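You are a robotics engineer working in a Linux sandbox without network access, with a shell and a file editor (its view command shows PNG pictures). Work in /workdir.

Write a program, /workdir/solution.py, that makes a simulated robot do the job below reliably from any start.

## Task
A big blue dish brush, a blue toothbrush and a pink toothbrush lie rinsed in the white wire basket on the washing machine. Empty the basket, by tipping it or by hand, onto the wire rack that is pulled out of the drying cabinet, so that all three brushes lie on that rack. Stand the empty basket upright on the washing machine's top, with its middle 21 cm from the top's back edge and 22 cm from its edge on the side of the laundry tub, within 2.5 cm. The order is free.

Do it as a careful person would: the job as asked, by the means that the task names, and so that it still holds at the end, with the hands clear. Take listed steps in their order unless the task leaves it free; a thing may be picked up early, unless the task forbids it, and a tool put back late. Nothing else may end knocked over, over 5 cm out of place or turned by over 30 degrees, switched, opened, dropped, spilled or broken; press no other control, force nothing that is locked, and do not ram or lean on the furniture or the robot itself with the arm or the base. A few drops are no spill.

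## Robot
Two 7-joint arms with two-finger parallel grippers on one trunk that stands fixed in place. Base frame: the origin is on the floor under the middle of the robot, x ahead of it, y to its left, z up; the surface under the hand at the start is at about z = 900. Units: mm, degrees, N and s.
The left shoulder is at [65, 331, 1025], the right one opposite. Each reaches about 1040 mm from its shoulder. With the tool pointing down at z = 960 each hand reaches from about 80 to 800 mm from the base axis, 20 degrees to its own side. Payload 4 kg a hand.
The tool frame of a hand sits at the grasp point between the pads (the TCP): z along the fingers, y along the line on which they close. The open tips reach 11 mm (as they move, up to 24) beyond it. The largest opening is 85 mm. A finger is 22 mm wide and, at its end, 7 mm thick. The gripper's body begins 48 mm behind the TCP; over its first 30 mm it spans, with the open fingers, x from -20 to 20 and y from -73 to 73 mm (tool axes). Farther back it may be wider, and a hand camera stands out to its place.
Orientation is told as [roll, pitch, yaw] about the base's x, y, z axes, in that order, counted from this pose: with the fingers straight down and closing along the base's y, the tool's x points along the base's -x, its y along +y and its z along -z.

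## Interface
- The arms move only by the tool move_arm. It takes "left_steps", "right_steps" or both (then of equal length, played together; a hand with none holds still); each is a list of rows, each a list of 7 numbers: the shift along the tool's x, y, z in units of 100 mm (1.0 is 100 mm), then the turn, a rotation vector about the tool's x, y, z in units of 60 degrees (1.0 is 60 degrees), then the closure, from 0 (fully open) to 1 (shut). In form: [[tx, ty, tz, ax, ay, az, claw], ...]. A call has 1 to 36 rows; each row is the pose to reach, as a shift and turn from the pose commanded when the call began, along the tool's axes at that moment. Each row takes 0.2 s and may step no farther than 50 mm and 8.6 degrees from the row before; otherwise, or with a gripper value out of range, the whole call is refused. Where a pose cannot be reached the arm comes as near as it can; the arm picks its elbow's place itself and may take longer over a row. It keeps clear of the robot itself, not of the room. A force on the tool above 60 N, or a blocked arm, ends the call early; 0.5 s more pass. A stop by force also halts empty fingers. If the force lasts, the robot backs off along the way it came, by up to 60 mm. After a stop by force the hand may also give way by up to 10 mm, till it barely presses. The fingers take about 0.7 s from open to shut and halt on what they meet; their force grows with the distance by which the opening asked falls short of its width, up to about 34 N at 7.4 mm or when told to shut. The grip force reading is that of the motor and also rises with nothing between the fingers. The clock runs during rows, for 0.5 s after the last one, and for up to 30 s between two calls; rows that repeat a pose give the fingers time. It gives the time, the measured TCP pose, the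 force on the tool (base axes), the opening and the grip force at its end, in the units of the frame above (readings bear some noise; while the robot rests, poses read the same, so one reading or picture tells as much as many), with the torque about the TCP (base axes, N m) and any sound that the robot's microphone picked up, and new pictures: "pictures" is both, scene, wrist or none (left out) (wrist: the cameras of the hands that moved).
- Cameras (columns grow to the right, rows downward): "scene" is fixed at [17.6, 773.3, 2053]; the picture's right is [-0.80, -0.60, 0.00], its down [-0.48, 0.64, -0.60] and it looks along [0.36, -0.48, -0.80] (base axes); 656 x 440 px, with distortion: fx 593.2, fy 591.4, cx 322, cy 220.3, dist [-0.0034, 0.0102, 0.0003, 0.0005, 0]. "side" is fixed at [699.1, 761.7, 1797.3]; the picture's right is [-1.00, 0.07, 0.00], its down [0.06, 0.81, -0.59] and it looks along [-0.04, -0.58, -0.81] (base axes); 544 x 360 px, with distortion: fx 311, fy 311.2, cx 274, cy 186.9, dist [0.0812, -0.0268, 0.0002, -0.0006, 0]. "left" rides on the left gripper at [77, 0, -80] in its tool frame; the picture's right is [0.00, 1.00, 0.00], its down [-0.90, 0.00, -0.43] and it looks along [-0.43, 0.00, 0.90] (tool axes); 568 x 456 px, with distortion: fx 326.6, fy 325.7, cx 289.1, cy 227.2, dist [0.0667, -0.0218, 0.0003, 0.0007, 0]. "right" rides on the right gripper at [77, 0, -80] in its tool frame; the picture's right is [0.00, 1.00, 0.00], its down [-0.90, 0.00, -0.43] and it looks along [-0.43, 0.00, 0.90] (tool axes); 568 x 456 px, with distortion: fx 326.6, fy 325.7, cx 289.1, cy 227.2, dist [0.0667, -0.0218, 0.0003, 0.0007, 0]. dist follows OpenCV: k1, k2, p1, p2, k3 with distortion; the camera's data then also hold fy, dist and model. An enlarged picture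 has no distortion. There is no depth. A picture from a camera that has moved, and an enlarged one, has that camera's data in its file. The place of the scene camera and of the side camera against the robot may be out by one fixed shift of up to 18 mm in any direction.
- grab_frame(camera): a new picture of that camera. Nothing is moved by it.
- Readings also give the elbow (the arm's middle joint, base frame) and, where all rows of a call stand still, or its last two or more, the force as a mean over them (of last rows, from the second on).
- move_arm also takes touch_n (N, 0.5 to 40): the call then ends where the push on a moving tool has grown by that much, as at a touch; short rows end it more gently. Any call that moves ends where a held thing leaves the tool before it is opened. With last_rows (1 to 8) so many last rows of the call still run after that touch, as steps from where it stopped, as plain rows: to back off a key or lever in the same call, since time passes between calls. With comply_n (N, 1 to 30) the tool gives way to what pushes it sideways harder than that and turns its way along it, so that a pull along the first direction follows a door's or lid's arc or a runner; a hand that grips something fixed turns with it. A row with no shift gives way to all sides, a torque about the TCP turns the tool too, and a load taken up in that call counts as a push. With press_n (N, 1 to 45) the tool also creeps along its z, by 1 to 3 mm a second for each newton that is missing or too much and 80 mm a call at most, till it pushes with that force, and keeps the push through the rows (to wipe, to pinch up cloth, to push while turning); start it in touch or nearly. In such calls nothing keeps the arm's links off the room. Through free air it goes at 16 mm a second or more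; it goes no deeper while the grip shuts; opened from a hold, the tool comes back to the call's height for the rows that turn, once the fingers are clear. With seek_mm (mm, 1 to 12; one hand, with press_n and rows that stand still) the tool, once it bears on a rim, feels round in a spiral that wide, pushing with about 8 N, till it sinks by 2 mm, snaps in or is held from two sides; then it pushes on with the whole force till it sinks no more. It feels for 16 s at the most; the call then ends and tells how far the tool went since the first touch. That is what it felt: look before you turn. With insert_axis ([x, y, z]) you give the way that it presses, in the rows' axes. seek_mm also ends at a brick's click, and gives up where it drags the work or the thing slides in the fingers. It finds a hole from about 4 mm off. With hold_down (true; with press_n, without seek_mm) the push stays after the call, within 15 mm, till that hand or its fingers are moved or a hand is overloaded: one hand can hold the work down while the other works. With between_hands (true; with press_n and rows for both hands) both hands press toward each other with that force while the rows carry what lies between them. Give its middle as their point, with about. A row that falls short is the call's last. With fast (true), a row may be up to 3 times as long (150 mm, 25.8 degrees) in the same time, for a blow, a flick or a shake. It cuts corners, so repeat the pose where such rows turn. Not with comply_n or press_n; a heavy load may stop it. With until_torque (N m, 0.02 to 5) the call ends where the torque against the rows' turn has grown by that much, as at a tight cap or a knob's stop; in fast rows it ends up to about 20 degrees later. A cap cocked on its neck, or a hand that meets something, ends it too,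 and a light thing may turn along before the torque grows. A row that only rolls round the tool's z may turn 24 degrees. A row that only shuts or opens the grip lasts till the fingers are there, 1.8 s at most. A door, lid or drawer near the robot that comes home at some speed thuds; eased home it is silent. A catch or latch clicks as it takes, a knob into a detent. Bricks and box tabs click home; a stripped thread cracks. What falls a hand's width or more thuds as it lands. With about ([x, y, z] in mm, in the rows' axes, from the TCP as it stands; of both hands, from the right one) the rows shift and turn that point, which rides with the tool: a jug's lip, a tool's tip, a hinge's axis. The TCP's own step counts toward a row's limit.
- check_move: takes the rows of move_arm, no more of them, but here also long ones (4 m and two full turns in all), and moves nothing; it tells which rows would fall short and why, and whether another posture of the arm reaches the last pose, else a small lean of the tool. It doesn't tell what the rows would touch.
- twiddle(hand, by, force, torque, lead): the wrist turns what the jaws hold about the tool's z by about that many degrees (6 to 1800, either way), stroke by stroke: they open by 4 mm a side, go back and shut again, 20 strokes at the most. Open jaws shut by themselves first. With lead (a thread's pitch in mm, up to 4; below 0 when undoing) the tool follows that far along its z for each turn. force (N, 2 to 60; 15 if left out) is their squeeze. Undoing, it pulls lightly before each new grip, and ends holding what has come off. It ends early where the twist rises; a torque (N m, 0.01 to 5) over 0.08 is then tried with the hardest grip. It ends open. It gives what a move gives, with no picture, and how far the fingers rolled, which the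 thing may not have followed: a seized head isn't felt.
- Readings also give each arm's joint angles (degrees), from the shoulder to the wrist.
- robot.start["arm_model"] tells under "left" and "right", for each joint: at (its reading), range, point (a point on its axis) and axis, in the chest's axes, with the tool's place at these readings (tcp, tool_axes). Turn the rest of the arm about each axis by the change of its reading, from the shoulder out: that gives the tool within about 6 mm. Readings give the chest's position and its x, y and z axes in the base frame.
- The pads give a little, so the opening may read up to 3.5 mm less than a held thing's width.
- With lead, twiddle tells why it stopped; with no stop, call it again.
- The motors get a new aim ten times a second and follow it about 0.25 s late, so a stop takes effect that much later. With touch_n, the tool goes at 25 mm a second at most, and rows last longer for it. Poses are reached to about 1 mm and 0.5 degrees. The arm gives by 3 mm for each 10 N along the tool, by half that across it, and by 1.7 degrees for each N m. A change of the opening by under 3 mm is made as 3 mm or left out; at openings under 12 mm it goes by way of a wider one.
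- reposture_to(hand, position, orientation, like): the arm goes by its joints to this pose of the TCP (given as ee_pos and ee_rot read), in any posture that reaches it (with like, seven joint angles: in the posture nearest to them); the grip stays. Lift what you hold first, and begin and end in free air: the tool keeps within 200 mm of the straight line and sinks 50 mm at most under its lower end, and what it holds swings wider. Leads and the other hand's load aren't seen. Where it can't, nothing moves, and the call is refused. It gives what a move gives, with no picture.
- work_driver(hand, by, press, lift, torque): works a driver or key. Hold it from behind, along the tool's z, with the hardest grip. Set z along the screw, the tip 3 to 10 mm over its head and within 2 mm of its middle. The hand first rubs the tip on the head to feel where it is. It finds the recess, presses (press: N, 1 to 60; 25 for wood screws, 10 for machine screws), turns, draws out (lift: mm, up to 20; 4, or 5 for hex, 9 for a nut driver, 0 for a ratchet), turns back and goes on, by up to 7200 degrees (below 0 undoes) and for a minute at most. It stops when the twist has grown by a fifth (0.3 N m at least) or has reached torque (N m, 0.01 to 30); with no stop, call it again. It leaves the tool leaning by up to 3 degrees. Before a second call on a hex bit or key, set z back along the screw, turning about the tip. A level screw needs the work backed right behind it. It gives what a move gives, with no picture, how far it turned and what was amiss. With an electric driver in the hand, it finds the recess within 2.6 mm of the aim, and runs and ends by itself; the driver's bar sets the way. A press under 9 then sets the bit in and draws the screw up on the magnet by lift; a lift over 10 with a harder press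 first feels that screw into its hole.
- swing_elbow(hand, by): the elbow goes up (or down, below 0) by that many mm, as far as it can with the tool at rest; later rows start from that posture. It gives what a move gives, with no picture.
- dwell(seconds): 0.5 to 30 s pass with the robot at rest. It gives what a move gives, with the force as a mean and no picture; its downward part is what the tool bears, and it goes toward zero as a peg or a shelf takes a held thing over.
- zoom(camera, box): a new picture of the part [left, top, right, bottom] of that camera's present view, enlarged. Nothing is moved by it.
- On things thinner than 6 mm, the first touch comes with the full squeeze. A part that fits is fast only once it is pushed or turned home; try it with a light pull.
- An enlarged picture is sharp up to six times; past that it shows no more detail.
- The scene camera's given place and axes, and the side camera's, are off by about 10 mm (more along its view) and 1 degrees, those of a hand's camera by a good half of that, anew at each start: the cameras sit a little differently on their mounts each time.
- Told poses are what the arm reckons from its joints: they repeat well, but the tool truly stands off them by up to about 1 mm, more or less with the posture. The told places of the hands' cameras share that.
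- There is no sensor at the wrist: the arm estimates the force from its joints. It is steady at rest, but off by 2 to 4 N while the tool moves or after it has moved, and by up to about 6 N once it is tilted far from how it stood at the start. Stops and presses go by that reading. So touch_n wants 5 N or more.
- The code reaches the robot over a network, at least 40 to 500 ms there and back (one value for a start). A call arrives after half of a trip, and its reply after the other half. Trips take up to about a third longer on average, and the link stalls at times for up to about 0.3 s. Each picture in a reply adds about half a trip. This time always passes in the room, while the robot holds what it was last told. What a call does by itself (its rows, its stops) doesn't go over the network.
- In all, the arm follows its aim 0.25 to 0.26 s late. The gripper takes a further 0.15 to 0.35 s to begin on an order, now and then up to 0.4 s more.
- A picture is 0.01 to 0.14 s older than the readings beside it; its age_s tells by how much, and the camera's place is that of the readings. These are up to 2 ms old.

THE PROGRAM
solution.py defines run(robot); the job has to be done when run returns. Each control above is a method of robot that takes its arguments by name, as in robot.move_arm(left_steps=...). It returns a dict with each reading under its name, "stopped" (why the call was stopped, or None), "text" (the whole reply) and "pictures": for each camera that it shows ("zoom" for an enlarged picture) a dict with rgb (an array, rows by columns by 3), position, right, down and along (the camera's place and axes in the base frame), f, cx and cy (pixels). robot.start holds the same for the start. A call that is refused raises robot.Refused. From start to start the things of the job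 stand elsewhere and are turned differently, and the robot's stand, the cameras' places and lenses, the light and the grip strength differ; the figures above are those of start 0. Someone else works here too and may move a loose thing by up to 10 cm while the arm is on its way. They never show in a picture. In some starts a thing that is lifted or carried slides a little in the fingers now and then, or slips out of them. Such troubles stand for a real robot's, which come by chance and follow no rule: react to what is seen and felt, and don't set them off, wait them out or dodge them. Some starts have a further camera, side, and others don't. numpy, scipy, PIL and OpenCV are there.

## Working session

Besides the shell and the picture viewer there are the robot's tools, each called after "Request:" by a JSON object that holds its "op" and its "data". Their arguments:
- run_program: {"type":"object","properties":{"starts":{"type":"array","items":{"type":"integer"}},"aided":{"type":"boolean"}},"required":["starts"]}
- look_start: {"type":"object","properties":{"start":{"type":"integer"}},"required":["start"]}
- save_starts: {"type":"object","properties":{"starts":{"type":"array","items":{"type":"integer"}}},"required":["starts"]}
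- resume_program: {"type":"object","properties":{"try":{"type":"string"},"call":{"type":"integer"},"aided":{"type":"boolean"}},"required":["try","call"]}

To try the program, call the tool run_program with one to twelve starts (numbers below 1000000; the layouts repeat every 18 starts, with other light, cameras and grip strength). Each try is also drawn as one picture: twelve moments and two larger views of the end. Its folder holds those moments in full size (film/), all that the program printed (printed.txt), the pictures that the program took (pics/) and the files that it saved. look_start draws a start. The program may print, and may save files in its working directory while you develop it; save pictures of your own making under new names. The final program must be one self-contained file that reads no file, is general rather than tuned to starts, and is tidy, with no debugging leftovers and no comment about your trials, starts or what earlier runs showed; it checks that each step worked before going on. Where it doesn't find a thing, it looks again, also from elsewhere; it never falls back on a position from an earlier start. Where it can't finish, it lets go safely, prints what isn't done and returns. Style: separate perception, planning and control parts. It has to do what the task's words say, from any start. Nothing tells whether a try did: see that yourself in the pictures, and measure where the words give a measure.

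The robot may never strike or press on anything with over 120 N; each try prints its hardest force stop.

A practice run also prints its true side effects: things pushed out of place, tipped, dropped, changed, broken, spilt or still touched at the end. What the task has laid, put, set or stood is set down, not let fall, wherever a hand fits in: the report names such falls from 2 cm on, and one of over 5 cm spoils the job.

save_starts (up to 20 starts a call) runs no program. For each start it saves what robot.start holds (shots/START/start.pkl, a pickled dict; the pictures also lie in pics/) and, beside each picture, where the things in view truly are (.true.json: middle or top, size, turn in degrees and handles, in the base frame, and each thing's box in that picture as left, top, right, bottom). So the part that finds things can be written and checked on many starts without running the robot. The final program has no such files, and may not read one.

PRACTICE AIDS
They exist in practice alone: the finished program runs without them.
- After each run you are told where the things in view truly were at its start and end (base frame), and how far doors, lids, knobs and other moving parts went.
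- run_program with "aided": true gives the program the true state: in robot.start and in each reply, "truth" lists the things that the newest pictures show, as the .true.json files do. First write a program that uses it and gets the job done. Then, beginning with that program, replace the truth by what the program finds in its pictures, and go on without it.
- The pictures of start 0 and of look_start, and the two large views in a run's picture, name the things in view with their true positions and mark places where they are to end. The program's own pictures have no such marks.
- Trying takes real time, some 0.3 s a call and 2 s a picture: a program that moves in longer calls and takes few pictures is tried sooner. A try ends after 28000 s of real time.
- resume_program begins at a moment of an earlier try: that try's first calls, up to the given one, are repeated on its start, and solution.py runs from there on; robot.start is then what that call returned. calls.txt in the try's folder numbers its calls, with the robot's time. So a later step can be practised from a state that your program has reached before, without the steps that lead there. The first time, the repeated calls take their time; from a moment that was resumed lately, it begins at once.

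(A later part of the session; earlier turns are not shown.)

View /workdir/runs/023_start33/m.png

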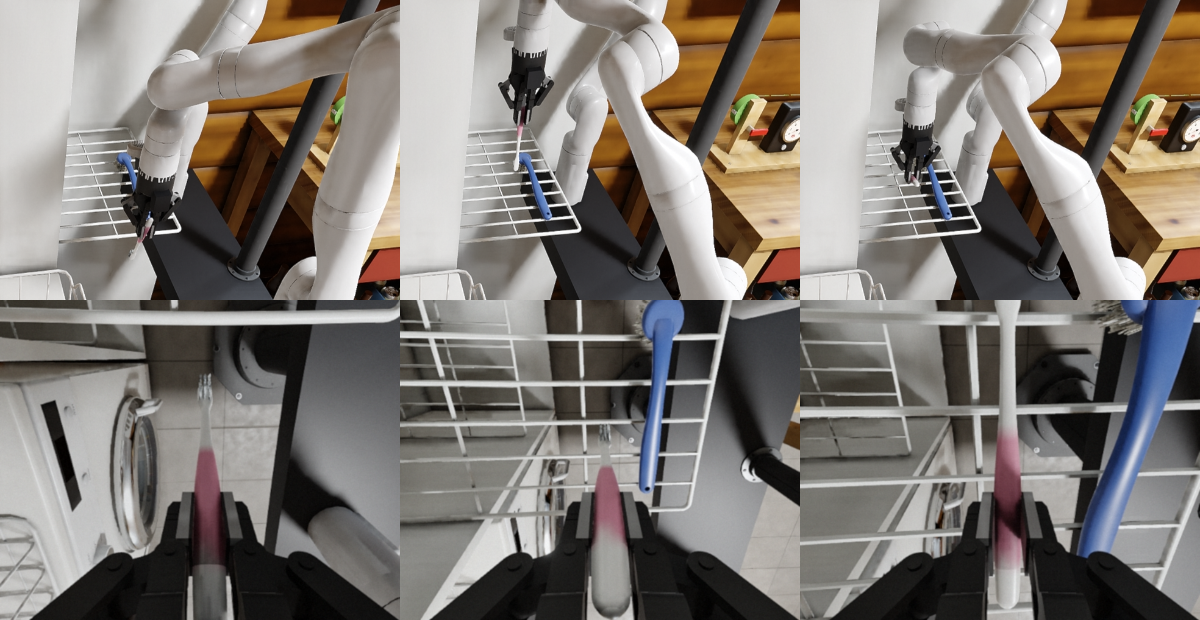

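```bash
cd /workdir; ls; cat build.sh; wc -l src/*.py
```

```text
base.py
brief.py
build.sh
cam.py
dev.py
dump.py
ex1.py
ex2.py
ex3.py
ex4.py
final.py
fit.npy
fitmodel.py
kin.py
mont.py
pics
runs
shots
solution.py
src
start0
t10.py
t2.py
t3.py
t4.py
t5.py
t6.py
t7.py
t8.py
t9.py
t_fit.py
v
vw.py
x1.py
x2.py
x3.py
x4.py
x5.py
#!/bin/bash
cd /workdir; cat src/a_head.py src/b_perception.py src/c_planning.py src/d_control.py src/e_job.py > final.py
if [ "$1" = final ]; then cp final.py solution.py; else cat final.py dev.py $2 > solution.py; fi
python3 -m pyflakes final.py 2>/dev/null; python3 -c "import ast;ast.parse(open('solution.py').read())"; wc -l final.py
  303 src/a_head.py
  300 src/b_perception.py
  302 src/c_planning.py
  123 src/d_control.py
  295 src/e_job.py
 1323 total
```

```bash
cd /workdir; cat src/a_head.py src/b_perception.py
```

```text
"""Empty the wire basket onto the drying rack by hand, then stand the basket at its place.

The left hand does the work and the looking; the right arm is folded out of its way.
Parts: shapes (the build of the things), perception, planning, control, and the job itself.
Units are mm, degrees and N, in the base frame unless said otherwise.
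"""
from dataclasses import dataclass, field, replace
from itertools import product, takewhile

import cv2
import numpy as np
from scipy.ndimage import map_coordinates
from scipy.spatial.transform import Rotation

# ======================================================================================
# Geometry and shapes
# ======================================================================================

UP = np.array([0.0, 0.0, 1.0])
FINGERS_DOWN = np.diag([-1.0, 1.0, -1.0])


def turn(axis, angle):
    return Rotation.from_rotvec(np.asarray(axis, float) * angle, degrees=True).as_matrix()


def heading(angle):
    return np.array([np.cos(np.radians(angle)), np.sin(np.radians(angle)), 0.0])


def bearing(vector):
    return float(np.degrees(np.arctan2(vector[1], vector[0])))


def wrap(angle, period=360.0):
    return (angle + period / 2) % period - period / 2


def tool_axes(facing, lean=0.0, toward=None):
    """Tool axes with the camera on the side `facing` and the fingers leaning `toward`."""
    toward = facing if toward is None else toward
    return turn(heading(toward - 90), lean) @ turn(UP, facing + 180) @ FINGERS_DOWN


@dataclass(frozen=True)
class Pose:
    """A pose of the tool."""
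    at: np.ndarray
    axes: np.ndarray

    @property
    def facing(self):
        return bearing(self.axes[:, 0])

    def shifted(self, by):
        return Pose(self.at + by, self.axes)

    def spun(self, angle):
        return Pose(self.at, turn(UP, angle) @ self.axes)

    def leaned(self, angle, toward):
        return Pose(self.at, turn(heading(toward - 90), angle) @ self.axes)

    def toward(self, other, share):
        """A pose on the way to another; the camera never swings through the robot's side."""
        spin = other.facing - self.facing
        tilt = Rotation.from_matrix(other.spun(-spin).axes @ self.axes.T).as_rotvec(degrees=True)
        return Pose(self.at + share * (other.at - self.at),
                    turn(tilt, share) @ self.axes).spun(share * spin)

    def gap(self, other):
        """The distance and the angle to another pose."""
        return (np.linalg.norm(other.at - self.at),
                np.degrees(Rotation.from_matrix(other.axes @ self.axes.T).magnitude()))

    def world(self, points):
        return self.at + np.asarray(points, float) @ self.axes.T


def in_steps(start, poses, step=40.0, step_angle=7.0):
    """The way from a pose through further poses, in short steps."""
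    steps = []
    for pose in poses:
        distance, angle = start.gap(pose)
        angle = max(angle, abs(pose.facing - start.facing))
        count = max(1, int(np.ceil(max(distance / step, angle / step_angle) - 0.05)))
        steps += [start.toward(pose, k / count) for k in range(1, count + 1)]
        start = pose
    return steps


@dataclass(frozen=True)
class Frame:
    """The place and turn of an upright thing."""
    x: float
    y: float
    z: float
    yaw: float

    @property
    def at(self):
        return np.array([self.x, self.y, self.z])

    def world(self, points):
        return self.at + np.asarray(points, float) @ turn(UP, self.yaw).T

    def local(self, points):
        return (np.asarray(points, float) - self.at) @ turn(UP, self.yaw)

    def child(self, point, yaw=0.0):
        return Frame(*self.world(point), wrap(self.yaw + yaw))

    def pose(self, point, facing, lean=0.0, toward=None):
        """A pose of the tool that is given in this frame."""
        return Pose(self.world(point), tool_axes(facing, lean, toward)).spun(self.yaw)

    def margin(self, points, half):
        """How far points lie inside a rectangle about this frame."""
        return (half - abs(self.local(points)[..., :2])).min(-1)


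class Outline:
    """Straight lines (start, end, thickness) that a thing shows, in its own frame.

    A line with a thickness is a wire; one without is an edge with the bright side on its left.
    """

    def __init__(self, lines, spacing):
        self.lines = [(np.array(a, float), np.array(b, float), t) for a, b, t in lines]
        self.wires = self.lines[0][2] > 0
        points, directions, thickness = [], [], []
        for start, end, thick in self.lines:
            length = np.linalg.norm(end - start)
            count = max(2, round(length / spacing))
            points.append(start + np.outer((np.arange(count) + 0.5) / count, end - start))
            directions += [(end - start) / length] * count
            thickness += [thick] * count
        self.points = np.vstack(points)
        self.directions = np.array(directions)
        self.thickness = np.array(thickness, float)
        self.radius = np.hypot(self.points[:, 0], self.points[:, 1]).max() + spacing

    def level_groups(self):
        """The level lines, grouped by height and direction."""
        groups = {}
        for start, end, _ in self.lines:
            if start[2] == end[2]:
                groups.setdefault((start[2], bearing(end - start)), []).append((start, end))
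        return groups


def wire_ring(half, height, corner, thickness):
    a, b = half
    return ([((corner - a, s * b, height), (a - corner, s * b, height), thickness) for s in (-1, 1)]
            + [((s * a, corner - b, height), (s * a, b - corner, height), thickness) for s in (-1, 1)])


# The basket, from the middle of its foot.
BASKET_HALF = np.array([180.0, 100.0])
BASKET_WALL = 3.5
BASKET_FLOOR = 6.0
BASKET_RIM = 153.0
BASKET_TOP = 170.0
BASKET_HANDLE = 14.0


def basket_outline():
    a, b = BASKET_HALF
    lines = wire_ring(BASKET_HALF, 2, 22, 5) + wire_ring(BASKET_HALF, BASKET_RIM, 22, 6)
    for y in (-65, -20, 25, 70):
        lines.append(((8 - a, y, 2), (a - 8, y, 2), 3))
        lines += [((s * a, y, 12), (s * a, y, BASKET_RIM - 6), 3) for s in (-1, 1)]
    for x in range(-140, 101, 60):
        lines.append(((x, 8 - b, 0), (x, b - 8, 0), 3))
        lines += [((x, s * b, 12), (x, s * b, BASKET_RIM - 6), 3) for s in (-1, 1)]
    return Outline(lines, 12)


# The rack, from the middle of its top.
RACK_HALF = np.array([250.0, 237.0])


def rack_outline():
    a, b = RACK_HALF
    lines = wire_ring(RACK_HALF, -2.5, 15, 6)
    lines += [((5 - a, y, -2.5), (a - 5, y, -2.5), 5) for y in range(-163, 188, 50)]
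    lines += [((x, 5 - b, -9), (x, b - 5, -9), 5) for x in (-83, 83)]
    return Outline(lines, 14)


# The washing machine, from the middle of its top: x to the back, y to the laundry tub.
# The drying cabinet stands flush with its front on the other side, a shelf hangs over its back.
WASHER_HALF = np.array([274.0, 298.0])
WASHER_HEIGHT = 850.0
SHELF_DEPTH = 260.0
SHELF_CLEAR = 470.0
RACK_NEAR = np.array([-355.0, -585.0, 50.0])
BASKET_GOAL = np.array([WASHER_HALF[0] - 210, WASHER_HALF[1] - 220, 0])


def washer_outline():
    corners = [(sx * WASHER_HALF[0], sy * WASHER_HALF[1], 0)
               for sx, sy in ((-1, -1), (1, -1), (1, 1), (-1, 1))]
    return Outline([(corners[i - 1], corners[i], 0) for i in range(4)], 12)


BASKET, RACK, WASHER = basket_outline(), rack_outline(), washer_outline()


@dataclass(frozen=True)
class Brush:
    """The build of a brush. Places count from the middle of its coloured part toward the head.

    `profile` gives the width at places from tail to head; `holds` are places to hold it by, the
    best first; `most_roll` is how far the hand may lean sideways while both fingers catch it.
    """
    name: str
    colour: str
    coloured: float
    width: int
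    handle_height: float
    top: float
    holds: tuple
    most_roll: int
    profile: tuple

    @property
    def tail(self):
        return self.profile[0][0]

    @property
    def head(self):
        return self.profile[-1][0]


TOOTHBRUSH = dict(width=15, handle_height=5, top=12, holds=(10, 20, 0, -10, -20), most_roll=6,
                  profile=((-62, 11), (-30, 15), (15, 15), (55, 8), (90, 8), (100, 13), (131, 13)))
PINK_BRUSH = Brush("pink toothbrush", "pink", coloured=65, **TOOTHBRUSH)
BLUE_BRUSH = Brush("blue toothbrush", "blue", coloured=52, **TOOTHBRUSH)
DISH_BRUSH = Brush("dish brush", "blue", coloured=250, width=22, handle_height=20, top=39,
                   holds=(5, 15, -5, 25, -15, 35, -25), most_roll=21,
                   profile=((-125, 20), (-50, 24), (65, 19), (80, 50), (125, 50)))
BRUSHES = (DISH_BRUSH, PINK_BRUSH, BLUE_BRUSH)


@dataclass(frozen=True)
class Lying:
    """A brush as it lies: the frame is on its support, with x toward the head."""
    brush: Brush
    frame: Frame

    def spine(self):
        places = np.linspace(self.brush.tail, self.brush.head, 25)
        return self.frame.world(np.outer(places, [1, 0, 0]))

    def distance(self, points):
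        """The level distance of points from the brush."""
        along, across, _ = self.frame.local(points).T
        beside = abs(across) - np.interp(along, *zip(*self.brush.profile)) / 2
        return np.maximum(beside, np.maximum(self.brush.tail - along, along - self.brush.head))


# The hand, in the tool frame.
FULL_OPENING = 85.0
FINGER_THICKNESS = 7.0
FINGER_HALF_WIDTH = 11.0
CAMERA_MOUNT = np.array([77.0, 0.0, -80.0])
CAMERA_TILT = 25.4


def tip_length(opening):
    """How far the finger tips reach beyond the TCP."""
    return np.sqrt(57.0 ** 2 - (opening / 2 - 5) ** 2) - 33


def taper(near, far, count=5):
    """Points on the edges between two rectangles (x from, x to, y from, y to, z)."""
    rows = np.linspace(near, far, count)
    return np.vstack([rows[:, [i, j, 4]] for i in (0, 1) for j in (2, 3)])


def finger_parts(opening):
    """The convex parts of both fingers."""
    gap, tip, knuckle = opening / 2, tip_length(opening), 59 + 0.165 * opening
    pad = (-FINGER_HALF_WIDTH, FINGER_HALF_WIDTH, gap, gap + FINGER_THICKNESS)
    joint = (-17, 17, gap, gap + 24, tip - 46)
    parts = [taper((*pad, tip), (-11, 11, gap, gap + 13, tip - 38)),
             taper((-13, 13, gap, gap + 13, tip - 36), joint, 2),
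             taper(joint, (-19, 19, 5, knuckle, -70), 7),
             taper((-19, 19, 5, knuckle, -70), (-19, 19, 5, knuckle, -84), 3)]
    return parts + [part * [1, -1, 1] for part in parts]


def hand_points(opening):
    """Points on the fingers, the body, its two boxes, the camera bar and the wrist."""
    boxes = [(-58, -33, -18, 18, -79, -122), (62, 98, -14, 14, -79, -119),
             (30, 75, -46, 46, -138, -171), (-38, 38, -16, 16, -90, -270),
             (-16, 16, -40, 40, -90, -270), (-27, 27, -27, 27, -90, -270),
             (-46, 46, -68, 68, -270, -350)]
    return np.vstack(finger_parts(opening)
                     + [taper((*box[:4], box[4]), (*box[:4], box[5]), 8) for box in boxes])


# ======================================================================================
# Perception
# ======================================================================================

NO_OFFSET = np.zeros(6)
SCAN_CELL = 2.5


class View:
    """A picture of the hand camera.

    `offset` is how the camera sits off its told pose: a shift and a turn in its own axes.
    """

    def __init__(self, picture, opening, offset=NO_OFFSET):
        self.rgb = np.asarray(picture["rgb"], np.float32)
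        self.offset = offset
        self.told_at = np.array(picture["position"], float)
        left, _, right = np.linalg.svd(np.array([picture[k] for k in ("right", "down", "along")]).T)
        self.told_axes = left @ right
        self.focal = np.array([picture["f"], picture.get("fy", picture["f"])])
        self.centre = np.array([picture["cx"], picture["cy"]])
        self.distortion = np.array(picture.get("dist", np.zeros(5)), float)
        self.shade = np.log(self.rgb.mean(2) + 20)
        dimmest = self.rgb.min(2)
        self.white = self.rgb[dimmest >= np.percentile(dimmest, 70)].mean(0)
        self.whiteness = np.log(np.maximum(dimmest, 0.45 * self.white.min()) + 20)
        self.free = self._free_of_fingers(opening)

    def _pixels(self, points):
        depth = np.maximum(points[..., 2], 1.0)
        x, y = points[..., 0] / depth, points[..., 1] / depth
        k1, k2, p1, p2, k3 = self.distortion
        r = np.minimum(x * x + y * y, 1.6)
        gain = 1 + r * (k1 + r * (k2 + r * k3))
        bent = np.stack([x * gain + 2 * p1 * x * y + p2 * (r + 2 * x * x),
                         y * gain + 2 * p2 * x * y + p1 * (r + 2 * y * y)], -1)
        return bent * self.focal + self.centre

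    def _free_of_fingers(self, opening):
        sin, cos = np.sin(np.radians(CAMERA_TILT)), np.cos(np.radians(CAMERA_TILT))
        axes = np.array([[0, 1, 0], [-cos, 0, -sin], [-sin, 0, cos]]).T
        hidden = np.zeros(self.rgb.shape[:2], np.uint8)
        for part in finger_parts(opening):
            pixels = self._pixels((part - CAMERA_MOUNT) @ axes - self.offset[:3])
            cv2.fillConvexPoly(hidden, cv2.convexHull(pixels.astype(np.int32)), 1)
        hidden = cv2.dilate(hidden, np.ones((21, 21), np.uint8))
        hidden[:4] = hidden[-4:] = hidden[:, :4] = hidden[:, -4:] = 1
        return (1 - hidden).astype(np.float32)

    def project(self, points, offset=None):
        """The pixels and depths of points."""
        offset = self.offset if offset is None else offset
        seen = ((points - self.told_at) @ self.told_axes - offset[:3]) @ turn(offset[3:], 1)
        return self._pixels(seen), seen[..., 2]

    def rectify(self, images, frame, xs, ys):
        """The images as they would look laid flat on a level plane, indexed [x, y]."""
        grid = np.stack(np.meshgrid(xs, ys, [0.0], indexing="ij"), -1)[:, :, 0]
        pixels, depth = self.project(frame.world(grid))
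        pixels[depth < 30] = -10
        pixels = np.clip(pixels, -10, 5000).astype(np.float32)
        return [cv2.remap(image, pixels, None, cv2.INTER_LINEAR) for image in images]

    def colour_mask(self, colour):
        """Where the picture is blue or pink, judged against its own white."""
        balanced = cv2.GaussianBlur(self.rgb * (self.white.mean() / self.white), (0, 0), 0.8)
        red, green, blue = cv2.split(balanced + 8)
        if colour == "blue":
            mask = (blue > 1.4 * red) & (blue > 1.2 * green) & (blue > 50)
        else:
            mask = (red > 1.22 * green) & (blue > 1.03 * green) & (red > 1.06 * blue) & (red > 60)
        return mask.astype(np.float32)


@dataclass(frozen=True)
class Fit:
    """An outline laid over pictures: `support` is the share of its visible lines found there."""
    frame: Frame
    offset: np.ndarray
    support: float
    visible: float


class LineEvidence:
    """How much each place of a level plane looks like a wire or an edge of some direction."""

    def __init__(self, view, frame, ticks, wires):
        image, free = view.rectify([view.shade if wires else view.whiteness, view.free],
                                   frame, ticks, ticks)
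        image = cv2.GaussianBlur(image, (0, 0), 0.8 if wires else 1.2)
        self.wires = wires
        self.free = cv2.erode(free, np.ones((7, 7), np.uint8))
        self.dx, self.dy = np.gradient(image)
        self.dxx, self.dxy = np.gradient(self.dx)
        self.dyy = np.gradient(self.dy, axis=1)

    def along(self, direction):
        nx, ny, _ = heading(direction + 90).astype(np.float32)
        if self.wires:
            across = self.dxx * nx * nx + 2 * self.dxy * nx * ny + self.dyy * ny * ny
            strength = np.maximum(abs(across) - abs(self.dxx + self.dyy - across), 0)
            strength = strength / (strength + 0.008)
        else:
            strength = np.maximum(self.dx * nx + self.dy * ny, 0)
            strength = strength / (strength + 0.05)
        strength = cv2.dilate(strength * self.free, np.ones((3, 3), np.uint8))
        return (strength - cv2.blur(strength, (13, 13))) * self.free


def scan(views, outline, around, span, turns, count):
    """The likeliest frames of an outline within `span` of a frame, among the given turns."""
    half, steps = int(outline.radius / SCAN_CELL) + 1, int(span / SCAN_CELL)
    ticks = np.arange(-half - steps, half + steps + 1) * SCAN_CELL
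    groups = outline.level_groups()
    evidence = {height: [LineEvidence(view, around.child(UP * height), ticks, outline.wires)
                         for view in views] for height, _ in groups}
    scores = np.zeros((len(turns), 2 * steps + 1, 2 * steps + 1), np.float32)
    for score, yaw in zip(scores, turns):
        for (height, direction), lines in groups.items():
            template = np.zeros((2 * half + 1, 2 * half + 1), np.float32)
            for line in lines:
                cells = np.rint(np.array(line) @ turn(UP, yaw).T / SCAN_CELL + half).astype(int)
                cv2.line(template, cells[0, 1::-1].tolist(), cells[1, 1::-1].tolist(), 1.0)
            seen = sum(layer.along(yaw + direction) for layer in evidence[height])
            slant = np.abs(heading(yaw)).max()
            score += cv2.matchTemplate(seen, template, cv2.TM_CCORR) / slant
    frames = []
    for _ in range(count):
        k, i, j = np.unravel_index(scores.argmax(), scores.shape)
        frames.append(around.child(np.array([i - steps, j - steps, 0]) * SCAN_CELL, turns[k]))
        scores[abs(turns - turns[k]) < 6, max(i - 6, 0):i + 7, max(j - 6, 0):j + 7] = -np.inf
    return frames


class LineMatch:
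    """Where the points of an outline show in a view, searched for across each line."""

    def __init__(self, view, outline, frame, offset, reach):
        pixels, depth = view.project(frame.world(outline.points), offset)
        along = view.project(frame.world(outline.points + outline.directions), offset)[0] - pixels
        scale = view.focal[0] / np.maximum(depth, 1)
        length = np.linalg.norm(along, axis=1)
        free = map_coordinates(view.free, pixels[:, ::-1].T, order=0) > 0
        seen = np.flatnonzero(free & (depth > 50) & (length > 0.3 * scale))
        pixels, along = pixels[seen], along[seen] / length[seen, None]
        normal = along[:, ::-1] * [1, -1]
        half = outline.thickness[seen] * scale[seen] / 2
        shifts = np.arange(-reach, reach + 0.01, 0.5)
        image = view.shade if outline.wires else view.whiteness

        def profile(aside):
            at = pixels[:, None] + normal[:, None] * (shifts + aside[:, None])[..., None]
            at = at + along[:, None] * np.array([-3.0, 0.0, 3.0])[:, None, None, None]
            return map_coordinates(image, [at[..., 1], at[..., 0]], order=1, mode="nearest").mean(0)

        if outline.wires:
            first = profile(0.9 - half) - profile(-0.9 - half)
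            second = profile(half - 0.9) - profile(half + 0.9)
            strength = (np.sqrt(np.maximum(first, 0) * np.maximum(second, 0))
                        + 0.15 * (abs(first) + abs(second)))
        else:
            strength = profile(half + 1.2) - profile(half - 1.2)
        best = (strength * (1 - 0.4 * (shifts / reach) ** 2)).argmax(1)
        found = (strength[np.arange(len(seen)), best] > 0.012) & (abs(shifts[best]) < reach)
        self.view, self.visible = view, len(seen)
        self.points, self.normal = outline.points[seen[found]], normal[found]
        self.pixels = pixels[found] + self.normal * shifts[best[found], None]

    def errors(self, frame, offset):
        pixels = self.view.project(frame.world(self.points), offset)[0]
        return ((pixels - self.pixels) * self.normal).sum(1)


def refine(views, outline, frame, height_doubt, calibrate=False):
    """Fit an outline's frame to the views and, if asked, the camera's offset along with it."""
    state = np.r_[frame.x, frame.y, frame.z, frame.yaw, views[0].offset]
    prior = np.r_[state[:4], NO_OFFSET]
    doubt = np.array([100, 100, height_doubt, 30, 6, 6, 6, 0.7, 0.7, 0.7])
    free = 10 if calibrate else 4

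    def errors(values):
        return np.concatenate([m.errors(Frame(*values[:4]), values[4:]) for m in matches])

    for reach in (16, 12, 9, 6, 4, 4, 3) if calibrate else (8, 6, 4, 3):
        matches = [LineMatch(view, outline, Frame(*state[:4]), state[4:], reach) for view in views]
        for _ in range(3):
            now = errors(state)
            slope = np.column_stack([(errors(state + 0.01 * step) - now) / 0.01
                                     for step in np.eye(10)[:free]])
            weight = 0.1 / (1 + (now / (0.25 * reach)) ** 2)
            system = slope.T @ (slope * weight[:, None]) + np.diag(doubt[:free] ** -2.0)
            pull = slope.T @ (weight * now) + ((state - prior) / doubt ** 2)[:free]
            state[:free] -= np.linalg.solve(system, pull)
    matches = [LineMatch(view, outline, Frame(*state[:4]), state[4:], 7) for view in views]
    visible = sum(match.visible for match in matches)
    support = (abs(errors(state)) < 2.1).sum() / max(visible, 1)
    return Fit(Frame(*state[:4]), state[4:], support, visible / len(views) / len(outline.points))


def find_outline(views, outline, around, span, turns, height_doubt, least_support, calibrate=False):
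    """The best fit of an outline near a frame, or None if the views don't bear it out."""
    fits = [refine(views, outline, frame, height_doubt, calibrate)
            for frame in scan(views, outline, around, span, turns, 3)]
    best = max(fits, key=lambda fit: fit.support * fit.visible ** 0.5)
    return best if best.support >= least_support and best.visible > 0.3 else None


def coloured_patches(view, brush, area, half, known):
    """The patches of a brush's colour on a level area that are none of the known brushes.

    Each is given by its points in the area's frame, a millimetre apart.
    """
    xs, ys = (np.arange(-h, h + 1.0) for h in half)
    mask, free = view.rectify([view.colour_mask(brush.colour), view.free],
                              area.child(UP * brush.handle_height), xs, ys)
    cells = np.argwhere(mask > 0.5)
    for other in known:
        if other.brush.colour == brush.colour:
            mask[tuple(cells[other.distance(area.world(np.c_[cells - half, 0 * cells[:, 0]])) < 5].T)] = 0
    mask = cv2.morphologyEx((mask > 0.5).astype(np.uint8), cv2.MORPH_CLOSE, disc(11))
    count, labels = cv2.connectedComponents(cv2.morphologyEx(mask, cv2.MORPH_OPEN, disc(5)))
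    cut = set(labels[cv2.erode(free, disc(5)) < 0.5])
    patches = [np.argwhere(labels == label) - half for label in range(1, count) if label not in cut]
    return sorted(patches, key=len, reverse=True)


def disc(size):
    return cv2.getStructuringElement(cv2.MORPH_ELLIPSE, (size, size))


def densest_strip(points, width):
    """The middle, direction and length of the straight strip that holds most of the points."""
    def fill(direction):
        across = points @ heading(direction + 90)[:2]
        counts = np.convolve(np.bincount(np.rint(across - across.min()).astype(int)), np.ones(width))
        return counts.max(), direction, across.min() + counts.argmax() - (width - 1) / 2

    _, direction, offset = max(fill(direction) for direction in range(0, 180, 3))
    strip = points[abs(points @ heading(direction + 90)[:2] - offset) < width / 2 + 5]
    middle = strip.mean(0)
    axis = np.linalg.eigh(np.cov(strip.T))[1][:, 1]
    first, last = np.percentile((strip - middle) @ axis, [0.5, 99.5])
    return middle + axis * (first + last) / 2, bearing(axis), last - first


def toward_neck(view, frame):
    """A toothbrush's frame, turned to its neck: white, wider than a wire, darker to both sides."""
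    def likeness(turned):
        shade, free = view.rectify([view.shade, view.free], turned.child(UP * 6),
                                   np.arange(62.0, 94), np.arange(-7.0, 8))
        across = np.median(shade, 0) - np.log(view.white.mean() + 20)
        middle, flank = across[5:10].mean(), min(across[4], across[10])
        beside = max(across[:2].mean(), across[-2:].mean())
        return free.mean() * (2 * middle + min(middle - beside, 0.2)
                              - 0.5 * np.clip(middle - flank, 0, 0.3))

    return max((frame.child([0, 0, 0], yaw) for yaw in np.r_[-4:5, 176:185]), key=likeness)


def find_brushes(view, area, half):
    """The brushes that lie in full view on a level area."""
    found = []
    for brush in BRUSHES:
        for points in coloured_patches(view, brush, area, half, found):
            if not 0.4 < len(points) / (brush.coloured * brush.width) < 1.7:
                continue
            middle, direction, length = densest_strip(points, brush.width)
            if not 0.65 < length / brush.coloured < 1.45 or len(points) / length > 1.6 * brush.width:
                continue
            frame = area.child([*middle, 0], direction)
            if brush is DISH_BRUSH:
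                along, across = ((points - middle) @ turn(UP, direction)[:2, :2]).T
                if (along * (abs(across) > 0.6 * brush.width)).sum() < 0:
                    frame = frame.child([0, 0, 0], 180)
            else:
                frame = toward_neck(view, frame)
            found.append(Lying(brush, frame))
            break
    return {lying.brush: lying for lying in found}


def sideways_error(view, lying):
    """How far to its left a brush lies of where it was taken to be, as far as that shows.

    None if its place is in view and it isn't there.
    """
    brush, slack = lying.brush, 7
    xs = np.arange(-0.4 * brush.coloured, 0.4 * brush.coloured)
    ys = np.arange(-brush.width / 2 - slack, brush.width / 2 + slack + 0.1, 0.5)
    mask, free = view.rectify([view.colour_mask(brush.colour), view.free],
                              lying.frame.child(UP * brush.handle_height), xs, ys)
    seen = (free * (abs(ys) < brush.width / 2)).sum(1) > 1.2 * brush.width
    if seen.sum() < 12:
        return 0.0
    rows = (mask > 0.5)[seen]
    rows = rows[rows.sum(1) > 0.5 * brush.width]
    if len(rows) < 0.7 * seen.sum():
        return None
    return float(np.median(ys[rows.argmax(1)] + ys[::-1][rows[:, ::-1].argmax(1)]) / 2)
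```

```bash
cd /workdir; cat src/c_planning.py src/d_control.py
```

```text
# ======================================================================================
# Planning
# ======================================================================================

ARM_REACH = 706.0
WRIST_LENGTH = 310.0
CABINET_OVERHANG = 22.0
OVER_WASHER = 260.0
OVER_RACK = 110.0
HANG_ROOM = 105.0
BEFORE_SHELF = 180.0
SLANT_LEAN = 35.0
SLANT_RUN = 95.0
SLANT_END = 35.0
FURNITURE_BERTH = 12.0
CORNER_BERTH = 190.0
RACK_EDGE_MARGIN = 18.0
LANES = {DISH_BRUSH: -172, PINK_BRUSH: -100, BLUE_BRUSH: -48}
LANE_MIDDLE = 70.0
WORKING_PLACE = np.array([-95.0, 30.0, 0.0])
EASY_MERIT = 3.0
NEAR_MIDDLE = 35.0

SURVEY_POSES = [Pose(np.array(at), tool_axes(0, lean)) for at, lean in (
    ((430.0, 300.0, 1200.0), 50), ((390.0, 390.0, 1240.0), 55), ((390.0, 220.0, 1240.0), 45))]
SURVEY_JOINTS = [0, -15, 0, 105, 0, 40, 0]
PARK_POSE = Pose(np.array([230.0, -330.0, 1510.0]), tool_axes(180, 55, 0))
PARK_JOINTS = [0, -25, 0, 50, 0, 100, 170]


@dataclass
class Scene:
    """What has been seen of the room."""
    washer: Frame = None
    rack: Frame = None
    basket: Frame = None
    on_rack: dict = field(default_factory=dict)

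    @property
    def corner(self):
        """The washer's front corner at the cabinet."""
        return self.washer.child([*-WASHER_HALF, 0])

    @property
    def goal(self):
        return self.washer.child(BASKET_GOAL)

    @property
    def working_place(self):
        """Where the hand has room and reach all over the basket."""
        return self.washer.child(WORKING_PLACE)

    def basket_is_at(self, place, tolerance):
        return np.linalg.norm(self.basket.at - place.at) < tolerance

    def in_basket(self, point):
        return self.basket.margin(point, BASKET_HALF) > 0

    def on_rack_side(self, point):
        return self.corner.local(point)[1] < 0

    def is_laid(self, brush):
        return (brush in self.on_rack and
                self.rack.margin(self.on_rack[brush].spine(), RACK_HALF).min() > RACK_EDGE_MARGIN)

    def furniture_clearance(self, points):
        """The least distance of points from the cabinet and the shelf."""
        x, y, z = self.corner.local(points).T
        cabinet = np.maximum(-CABINET_OVERHANG - x, y)
        shelf = np.maximum(2 * WASHER_HALF[0] - SHELF_DEPTH - x, SHELF_CLEAR - z)
        return min(cabinet.min(), shelf.min())

    def basket_clearance(self, points, inside):
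        """The least distance from the basket's walls of points that belong in or outside it."""
        x, _, z = self.basket.local(points).T
        margin = self.basket.margin(points, BASKET_HALF)
        at_end = abs(x) > BASKET_HALF[0] - 10
        beside = margin if inside else -margin - at_end * (z > BASKET_RIM - 10) * BASKET_HANDLE
        above = z - np.where(at_end, BASKET_TOP, BASKET_RIM)
        return (np.maximum(beside, above) - BASKET_WALL).min()


def brush_clearance(points, brushes):
    """The least distance of points from the brushes."""
    return min((np.maximum(lying.distance(points), points[:, 2] - lying.frame.z - lying.brush.top).min()
                for lying in brushes), default=np.inf)


def tries_near(pose, failed):
    return sum(pose.gap(old)[0] < 8 for old in failed)


@dataclass(frozen=True)
class Grip:
    """A way to take a brush: at `pose` the open finger tips just touch its support."""
    lying: Lying
    pose: Pose
    opening: float
    merit: float


@dataclass(frozen=True)
class Drag:
    """A way to draw a brush along: at `pose` the shut finger tips would just touch its support.

    The places of the poses in `path` count from there.
    """
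    lying: Lying
    pose: Pose
    path: list


class Planner:
    """Chooses the poses of the left hand and the ways between them."""

    def __init__(self, scene, shoulder):
        self.scene, self.shoulder = scene, shoulder

    def reaches(self, pose):
        return np.linalg.norm(pose.world([0, 0, -WRIST_LENGTH]) - self.shoulder) <= ARM_REACH

    def within_reach(self, pose):
        """The pose, with the fingers leaning outward as far as the arm needs."""
        outward = bearing(pose.at - self.shoulder)
        leaning = (pose.leaned(angle, outward) for angle in np.arange(0, 40, 0.5))
        return next(filter(self.reaches, leaning), pose)

    def raised(self, pose):
        """The pose, lifted straight up if need be, clear of the basket or the rack."""
        scene = self.scene
        level = (scene.washer.z + RACK_NEAR[2] + OVER_RACK if scene.on_rack_side(pose.at)
                 else scene.washer.z + OVER_WASHER)
        return pose.shifted(UP * max(level - pose.at[2], 0))

    def line(self, start, *poses, step=40.0):
        return [self.within_reach(pose) for pose in in_steps(start, poses, step)]

    def route(self, start, goal, higher=0.0):
        """The way up from a pose and round the cabinet's corner to above another."""
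        corner = self.scene.corner
        first, last = self.raised(start), self.raised(goal)
        begin, end = (bearing(corner.local(pose.at)) % 360 for pose in (first, last))
        angles = sorted((a for a in (110, 150, 190) if min(begin, end) < a < max(begin, end)),
                        reverse=begin > end)
        arc = [Pose(corner.world(heading(angle) * CORNER_BERTH + UP * (OVER_WASHER + higher)),
                    first.toward(last, k / (len(angles) + 0.5)).axes)
               for k, angle in enumerate(angles, 1)]
        return self.line(start, first, *arc, last)

    def carry_route(self, start, goal):
        """The way with a brush to just over a pose, fit for one that hangs head down.

        It is high enough for that and ends on a slant backward, which folds such a brush level.
        """
        def high(pose):
            beyond = max(self.scene.corner.local(pose.at)[0] - BEFORE_SHELF, 0)
            return self.raised(pose).shifted(UP * HANG_ROOM - heading(self.scene.washer.yaw) * beyond)

        end = goal.shifted(UP * SLANT_END)
        slant = end.leaned(SLANT_LEAN, end.facing).shifted((UP + heading(end.facing)) * SLANT_RUN)
        return (self.line(start, self.raised(start), high(start))
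                + self.route(high(start), high(slant), HANG_ROOM)
                + self.line(high(slant), slant) + self.line(slant, end, step=16))

    def rack_survey(self):
        corner = self.scene.corner
        return [corner.pose([-170, -60, 280], -75, 40), corner.pose([-170, -200, 230], 0, 15, -60),
                corner.pose([-170, -200, 230], -130, 10, -60), corner.pose([-230, -130, 300], -50, 35),
                corner.pose([-150, -30, 330], -100, 35)]

    def washer_overviews(self):
        corner = self.scene.corner
        return [corner.pose([130, 380, 330], 0, 45), corner.pose([-100, 300, 350], 0, 48),
                corner.pose([100, 190, 320], 0, 35), corner.pose([-40, 430, 320], -15, 25)]

    def rack_overviews(self):
        middle = self.scene.rack.world([-110, LANE_MIDDLE, 0])
        return [self.view_over(middle), self.rack_survey()[0], *self.rack_survey()[3:]]

    def view_over(self, point):
        """A pose from which the camera looks down on a point, or as nearly as there is room."""
        corner = self.scene.corner
        x, y, _ = corner.local(point)
        if self.scene.on_rack_side(point):
            return corner.pose([min(x, -130), max(y + 60, -230), 310], -90, 25)
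        return corner.pose([min(x - 60, 210), max(y, 115), 300], 0, 25)

    def attitudes(self, lying, rolls):
        """The pitch, roll and tool axes of hands that stand astride a brush."""
        facings = [f for f in wrap(lying.frame.yaw + np.array([0, 180])) if -125 < f < 100]
        return [(pitch, roll, turn(heading(facing), roll) @ tool_axes(facing, pitch))
                for facing, pitch, roll in product(facings, range(-15, 26, 5), rolls)]

    def has_room(self, pose, hand):
        return self.reaches(pose) and self.scene.furniture_clearance(pose.world(hand)) > FURNITURE_BERTH

    def grip(self, lying, others, failed):
        """The best grip on a brush, away from those that failed; None if the hand has no room."""
        brush, scene = lying.brush, self.scene
        opening = brush.width * 1.2 + 9
        hand, inside = hand_points(opening), scene.in_basket(lying.frame.at)
        grips = []
        for pitch, roll, axes in self.attitudes(lying, range(-brush.most_roll, brush.most_roll + 1, 3)):
            back = axes[:, 2] * (brush.handle_height + (hand @ axes[2]).min()) / -axes[2, 2]
            for place in brush.holds:
                pose = Pose(lying.frame.world([place, 0, brush.handle_height]) + back, axes)
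                points = pose.world(hand)
                wall = scene.basket_clearance(points, inside)
                if wall < 0 or not self.has_room(pose, hand):
                    continue
                merit = (min(wall, 6) + min(2 * brush_clearance(points, others), 4) - 0.25 * abs(roll)
                         - 0.2 * abs(pitch) - 0.08 * abs(place - brush.holds[0])
                         - 0.005 * abs(pose.facing + 45)
                         - 4 * tries_near(pose, failed))
                grips.append(Grip(lying, pose, opening, merit))
        return max(grips, key=lambda grip: grip.merit, default=None)

    def drag(self, lying, failed):
        """How the shut fingers can draw a brush off the basket's wall, or None.

        Their lowest edge comes down behind the brush, or on its back where the gap is too narrow.
        """
        brush, scene, hand = lying.brush, self.scene, hand_points(0)
        to_middle = lying.frame.local(scene.basket.at)[1]
        if abs(to_middle) < NEAR_MIDDLE or not scene.in_basket(lying.frame.at):
            return None
        inward = heading(lying.frame.yaw + 90) * np.sign(to_middle)
        balance, choices = (brush.head + brush.tail) / 2, []
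        for pitch, roll, axes in self.attitudes(lying, range(-36, 37, 3)):
            heights = hand @ axes[2]
            edge = hand[heights < heights.min() + 0.5].mean(0)
            enough = brush.width / 2 + 3 + brush.handle_height * np.tan(np.radians(abs(roll) + 10))
            for shift in range(-45, 46, 15):
                pose = Pose(lying.frame.world([balance + shift, 0, 0]) - axes @ edge, axes)
                behind = min(scene.basket_clearance(pose.world(hand), True) - 1, enough)
                pose = pose.shifted(-inward * behind)
                if behind > -brush.width / 3 and self.has_room(pose, hand):
                    merit = (behind - enough - 0.1 * (abs(roll) + abs(pitch) + abs(shift))
                             - 3 * tries_near(pose, failed))
                    choices.append((merit, pose, edge, roll))
        if not choices:
            return None
        _, pose, edge, roll = max(choices, key=lambda choice: choice[0])
        path = self.drag_path(pose, edge, roll, inward * min(abs(to_middle) - 10, 80))
        return path and Drag(lying, pose, path)

    def drag_path(self, start, edge, roll, way):
        """Poses that take an edge of the fingers along a way, leaning less as the far wall nears.

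        None if there is no room for the hand on that way.
        """
        def room(pose):
            points = pose.world(hand)
            return min(self.scene.basket_clearance(points, True),
                       self.scene.furniture_clearance(points) - FURNITURE_BERTH)

        hand = hand_points(0)
        leans = [turn(heading(start.facing), -roll * share) @ start.axes
                 for share in np.linspace(0, 1, 11)]
        path = [max((Pose(start.world(edge) + way * share - axes @ edge, axes) for axes in leans), key=room)
                for share in np.linspace(0.2, 1, 5)]
        return [pose.shifted(-start.at) for pose in path] if min(map(room, path)) > 0 else None

    def next_step(self, brushes, wanted, failed):
        """An easy grip on a wanted brush, else a fair one, else a drag, else any grip, or None."""
        loose, grips = [brushes[brush] for brush in wanted if brush in brushes], []
        for lying in loose:
            grip = self.grip(lying, [other for other in brushes.values() if other is not lying], failed)
            if grip and grip.merit > EASY_MERIT:
                return grip
            grips += [grip] if grip else []
        best = max(grips, key=lambda grip: grip.merit, default=None)
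        if best and best.merit > 0:
            return best
        return next(filter(None, (self.drag(lying, failed) for lying in loose)), best)

    def laying_pose(self, grip):
        """The pose that lays a gripped brush across the rack's bars, in its lane if there is room."""
        scene, lying, brush = self.scene, grip.lying, grip.lying.brush
        others = [other for other in scene.on_rack.values() if other.brush is not brush]
        hand, held_at = hand_points(grip.opening), lying.frame.local(grip.pose.at)
        spin = scene.rack.yaw - 90 - grip.pose.facing
        yaw = 90 * np.sign(wrap(lying.frame.yaw + spin - scene.rack.yaw))
        choices = []
        for x, deeper in product(range(-200, 1, 4), (0, 40, 80)):
            frame = scene.rack.child([x, LANE_MIDDLE - deeper, 0], yaw)
            pose = Pose(frame.world(held_at), grip.pose.axes).spun(wrap(frame.yaw - lying.frame.yaw))
            points = pose.world(hand)
            room = min(brush_clearance(np.vstack([points, Lying(brush, frame).spine()]), others),
                       scene.furniture_clearance(points), 20)
            merit = room - 10 * (not self.reaches(pose)) - 0.05 * (abs(x - LANES[brush]) + deeper)
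            choices.append((merit, pose))
        return self.within_reach(max(choices, key=lambda choice: choice[0])[1])

    def basket_grip(self, basket):
        """The pose that holds a basket by the rim of its long wall on the tub's side."""
        square = basket.child([0, 0, 0], wrap(basket.yaw - self.scene.washer.yaw, 180)
                              - (basket.yaw - self.scene.washer.yaw))
        square = replace(square, z=self.scene.washer.z)
        return square.pose([-8, BASKET_HALF[1], BASKET_RIM - 11], 0, 38)


# ======================================================================================
# Control
# ======================================================================================

ROWS_PER_CALL = 36
TURN_PER_CALL = 165.0
ELBOW_DRIFT = 20.0
TOUCH_FORCE = 6.0
TOUCH_WINDOW = 8.0


class Trouble(Exception):
    """A step didn't work; the text tells what was seen or felt."""


class Missing(Exception):
    """Something that the job needs was not found, though it was looked for from several places."""


class Arm:
    """Moves the left hand and checks that it did as told."""

    def __init__(self, robot):
        self.robot, self.reading = robot, robot.start
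        self.closure, self.holds = 0.0, False

    @property
    def shoulder(self):
        start = self.robot.start
        point = start["arm_model"]["left"]["point"][1]
        return np.array(start["chest position"]) + np.array(point) @ np.array(start["chest axes"])

    @property
    def pose(self):
        turned = Rotation.from_euler("xyz", self.reading["left_ee_rot"], degrees=True)
        return Pose(np.array(self.reading["left_ee_pos"], float), turned.as_matrix() @ FINGERS_DOWN)

    @property
    def opening(self):
        return self.reading["left_width"]

    def picture(self):
        return self.robot.grab_frame(camera="left")["pictures"]["left"]

    def reposture(self, hand, pose, joints):
        turned = Rotation.from_matrix(pose.axes @ FINGERS_DOWN).as_euler("xyz", degrees=True)
        self.reading = self.robot.reposture_to(hand=hand, position=pose.at.tolist(),
                                               orientation=turned.tolist(), like=joints)
        if np.linalg.norm(self.reading[f"{hand}_ee_pos"] - pose.at) > 20:
            raise Trouble(f"the {hand} arm didn't take up its posture: {self.reading['stopped']}")

    def restore_posture(self):
        """Bring the elbow back over the arm's line if it has wandered off to a side."""
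        if abs(self.reading["left_joint angles"][2]) > ELBOW_DRIFT:
            outward = bearing(self.pose.at - self.shoulder)
            self.reposture("left", self.pose, [-outward, 15, 0, 80, 0, 60, outward - self.pose.facing])

    def _row(self, pose):
        now = self.pose
        turned = Rotation.from_matrix(now.axes.T @ pose.axes).as_rotvec(degrees=True)
        return np.r_[(pose.at - now.at) @ now.axes / 100, turned / 60, self.closure].tolist()

    def _play(self, poses, **options):
        """Go through the poses; True if the hand stopped early."""
        while poses:
            poses = in_steps(self.pose, poses, 45, 7.8)
            part = list(takewhile(lambda pose: self.pose.gap(pose)[1] < TURN_PER_CALL,
                                  poses[:ROWS_PER_CALL]))
            poses = poses[len(part):]
            self.reading = self.robot.move_arm(left_steps=[self._row(pose) for pose in part], **options)
            if self.holds and (self.opening < 1.5 or "left the tool" in (self.reading["stopped"] or "")):
                self.holds = False
                raise Trouble("what the hand held has left the fingers")
            if self.reading["stopped"]:
                return True
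            distance, angle = self.pose.gap(part[-1])
            if distance > 12 or angle > 5:
                raise Trouble(f"the hand fell short by {distance:.0f} mm and {angle:.0f} degrees")
        return False

    def move(self, poses, opening=None):
        """Go through free air."""
        if opening is not None:
            self.closure = 1 - opening / FULL_OPENING
        if self._play(poses):
            raise Trouble(f"the hand was stopped: {self.reading['stopped']}")

    def feel(self, poses):
        """Go slowly through poses that sink; True if the hand met something.

        A stop counts as a touch only if it repeats, since the force reading wavers.
        """
        stop = None
        while poses and self._play(poses, touch_n=TOUCH_FORCE):
            height = self.pose.at[2]
            if stop is not None and stop - height < 3:
                return True
            stop = height
            poses = in_steps(self.pose, [pose for pose in poses if pose.at[2] < height], 1.5)
        return False

    def touch_down(self, pose, window=TOUCH_WINDOW):
        """Lower the hand till it touches at about this pose; gives the height it ends above it."""
        near, beyond = pose.shifted(UP * window), pose.shifted(-UP * TOUCH_WINDOW)
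        if self.pose.at[2] < near.at[2] or not self.feel(in_steps(self.pose, [near])):
            self._play(in_steps(self.pose, [beyond], 1.2), touch_n=TOUCH_FORCE)
        return self.pose.at[2] - pose.at[2]

    def set_fingers(self, opening):
        self.closure, self.holds = 1 - opening / FULL_OPENING, False
        self.reading = self.robot.move_arm(left_steps=[[0.0] * 6 + [self.closure]])

    def grasp(self, least, most, name):
        """Shut the fingers on a thing whose width lies between two bounds, or open them again."""
        opening = self.opening
        self.set_fingers(0)
        width = self.opening
        if not least < width < most:
            self.set_fingers(opening)
            raise Trouble(f"the fingers shut to {width:.0f} mm at the {name}")
        self.holds = True
```

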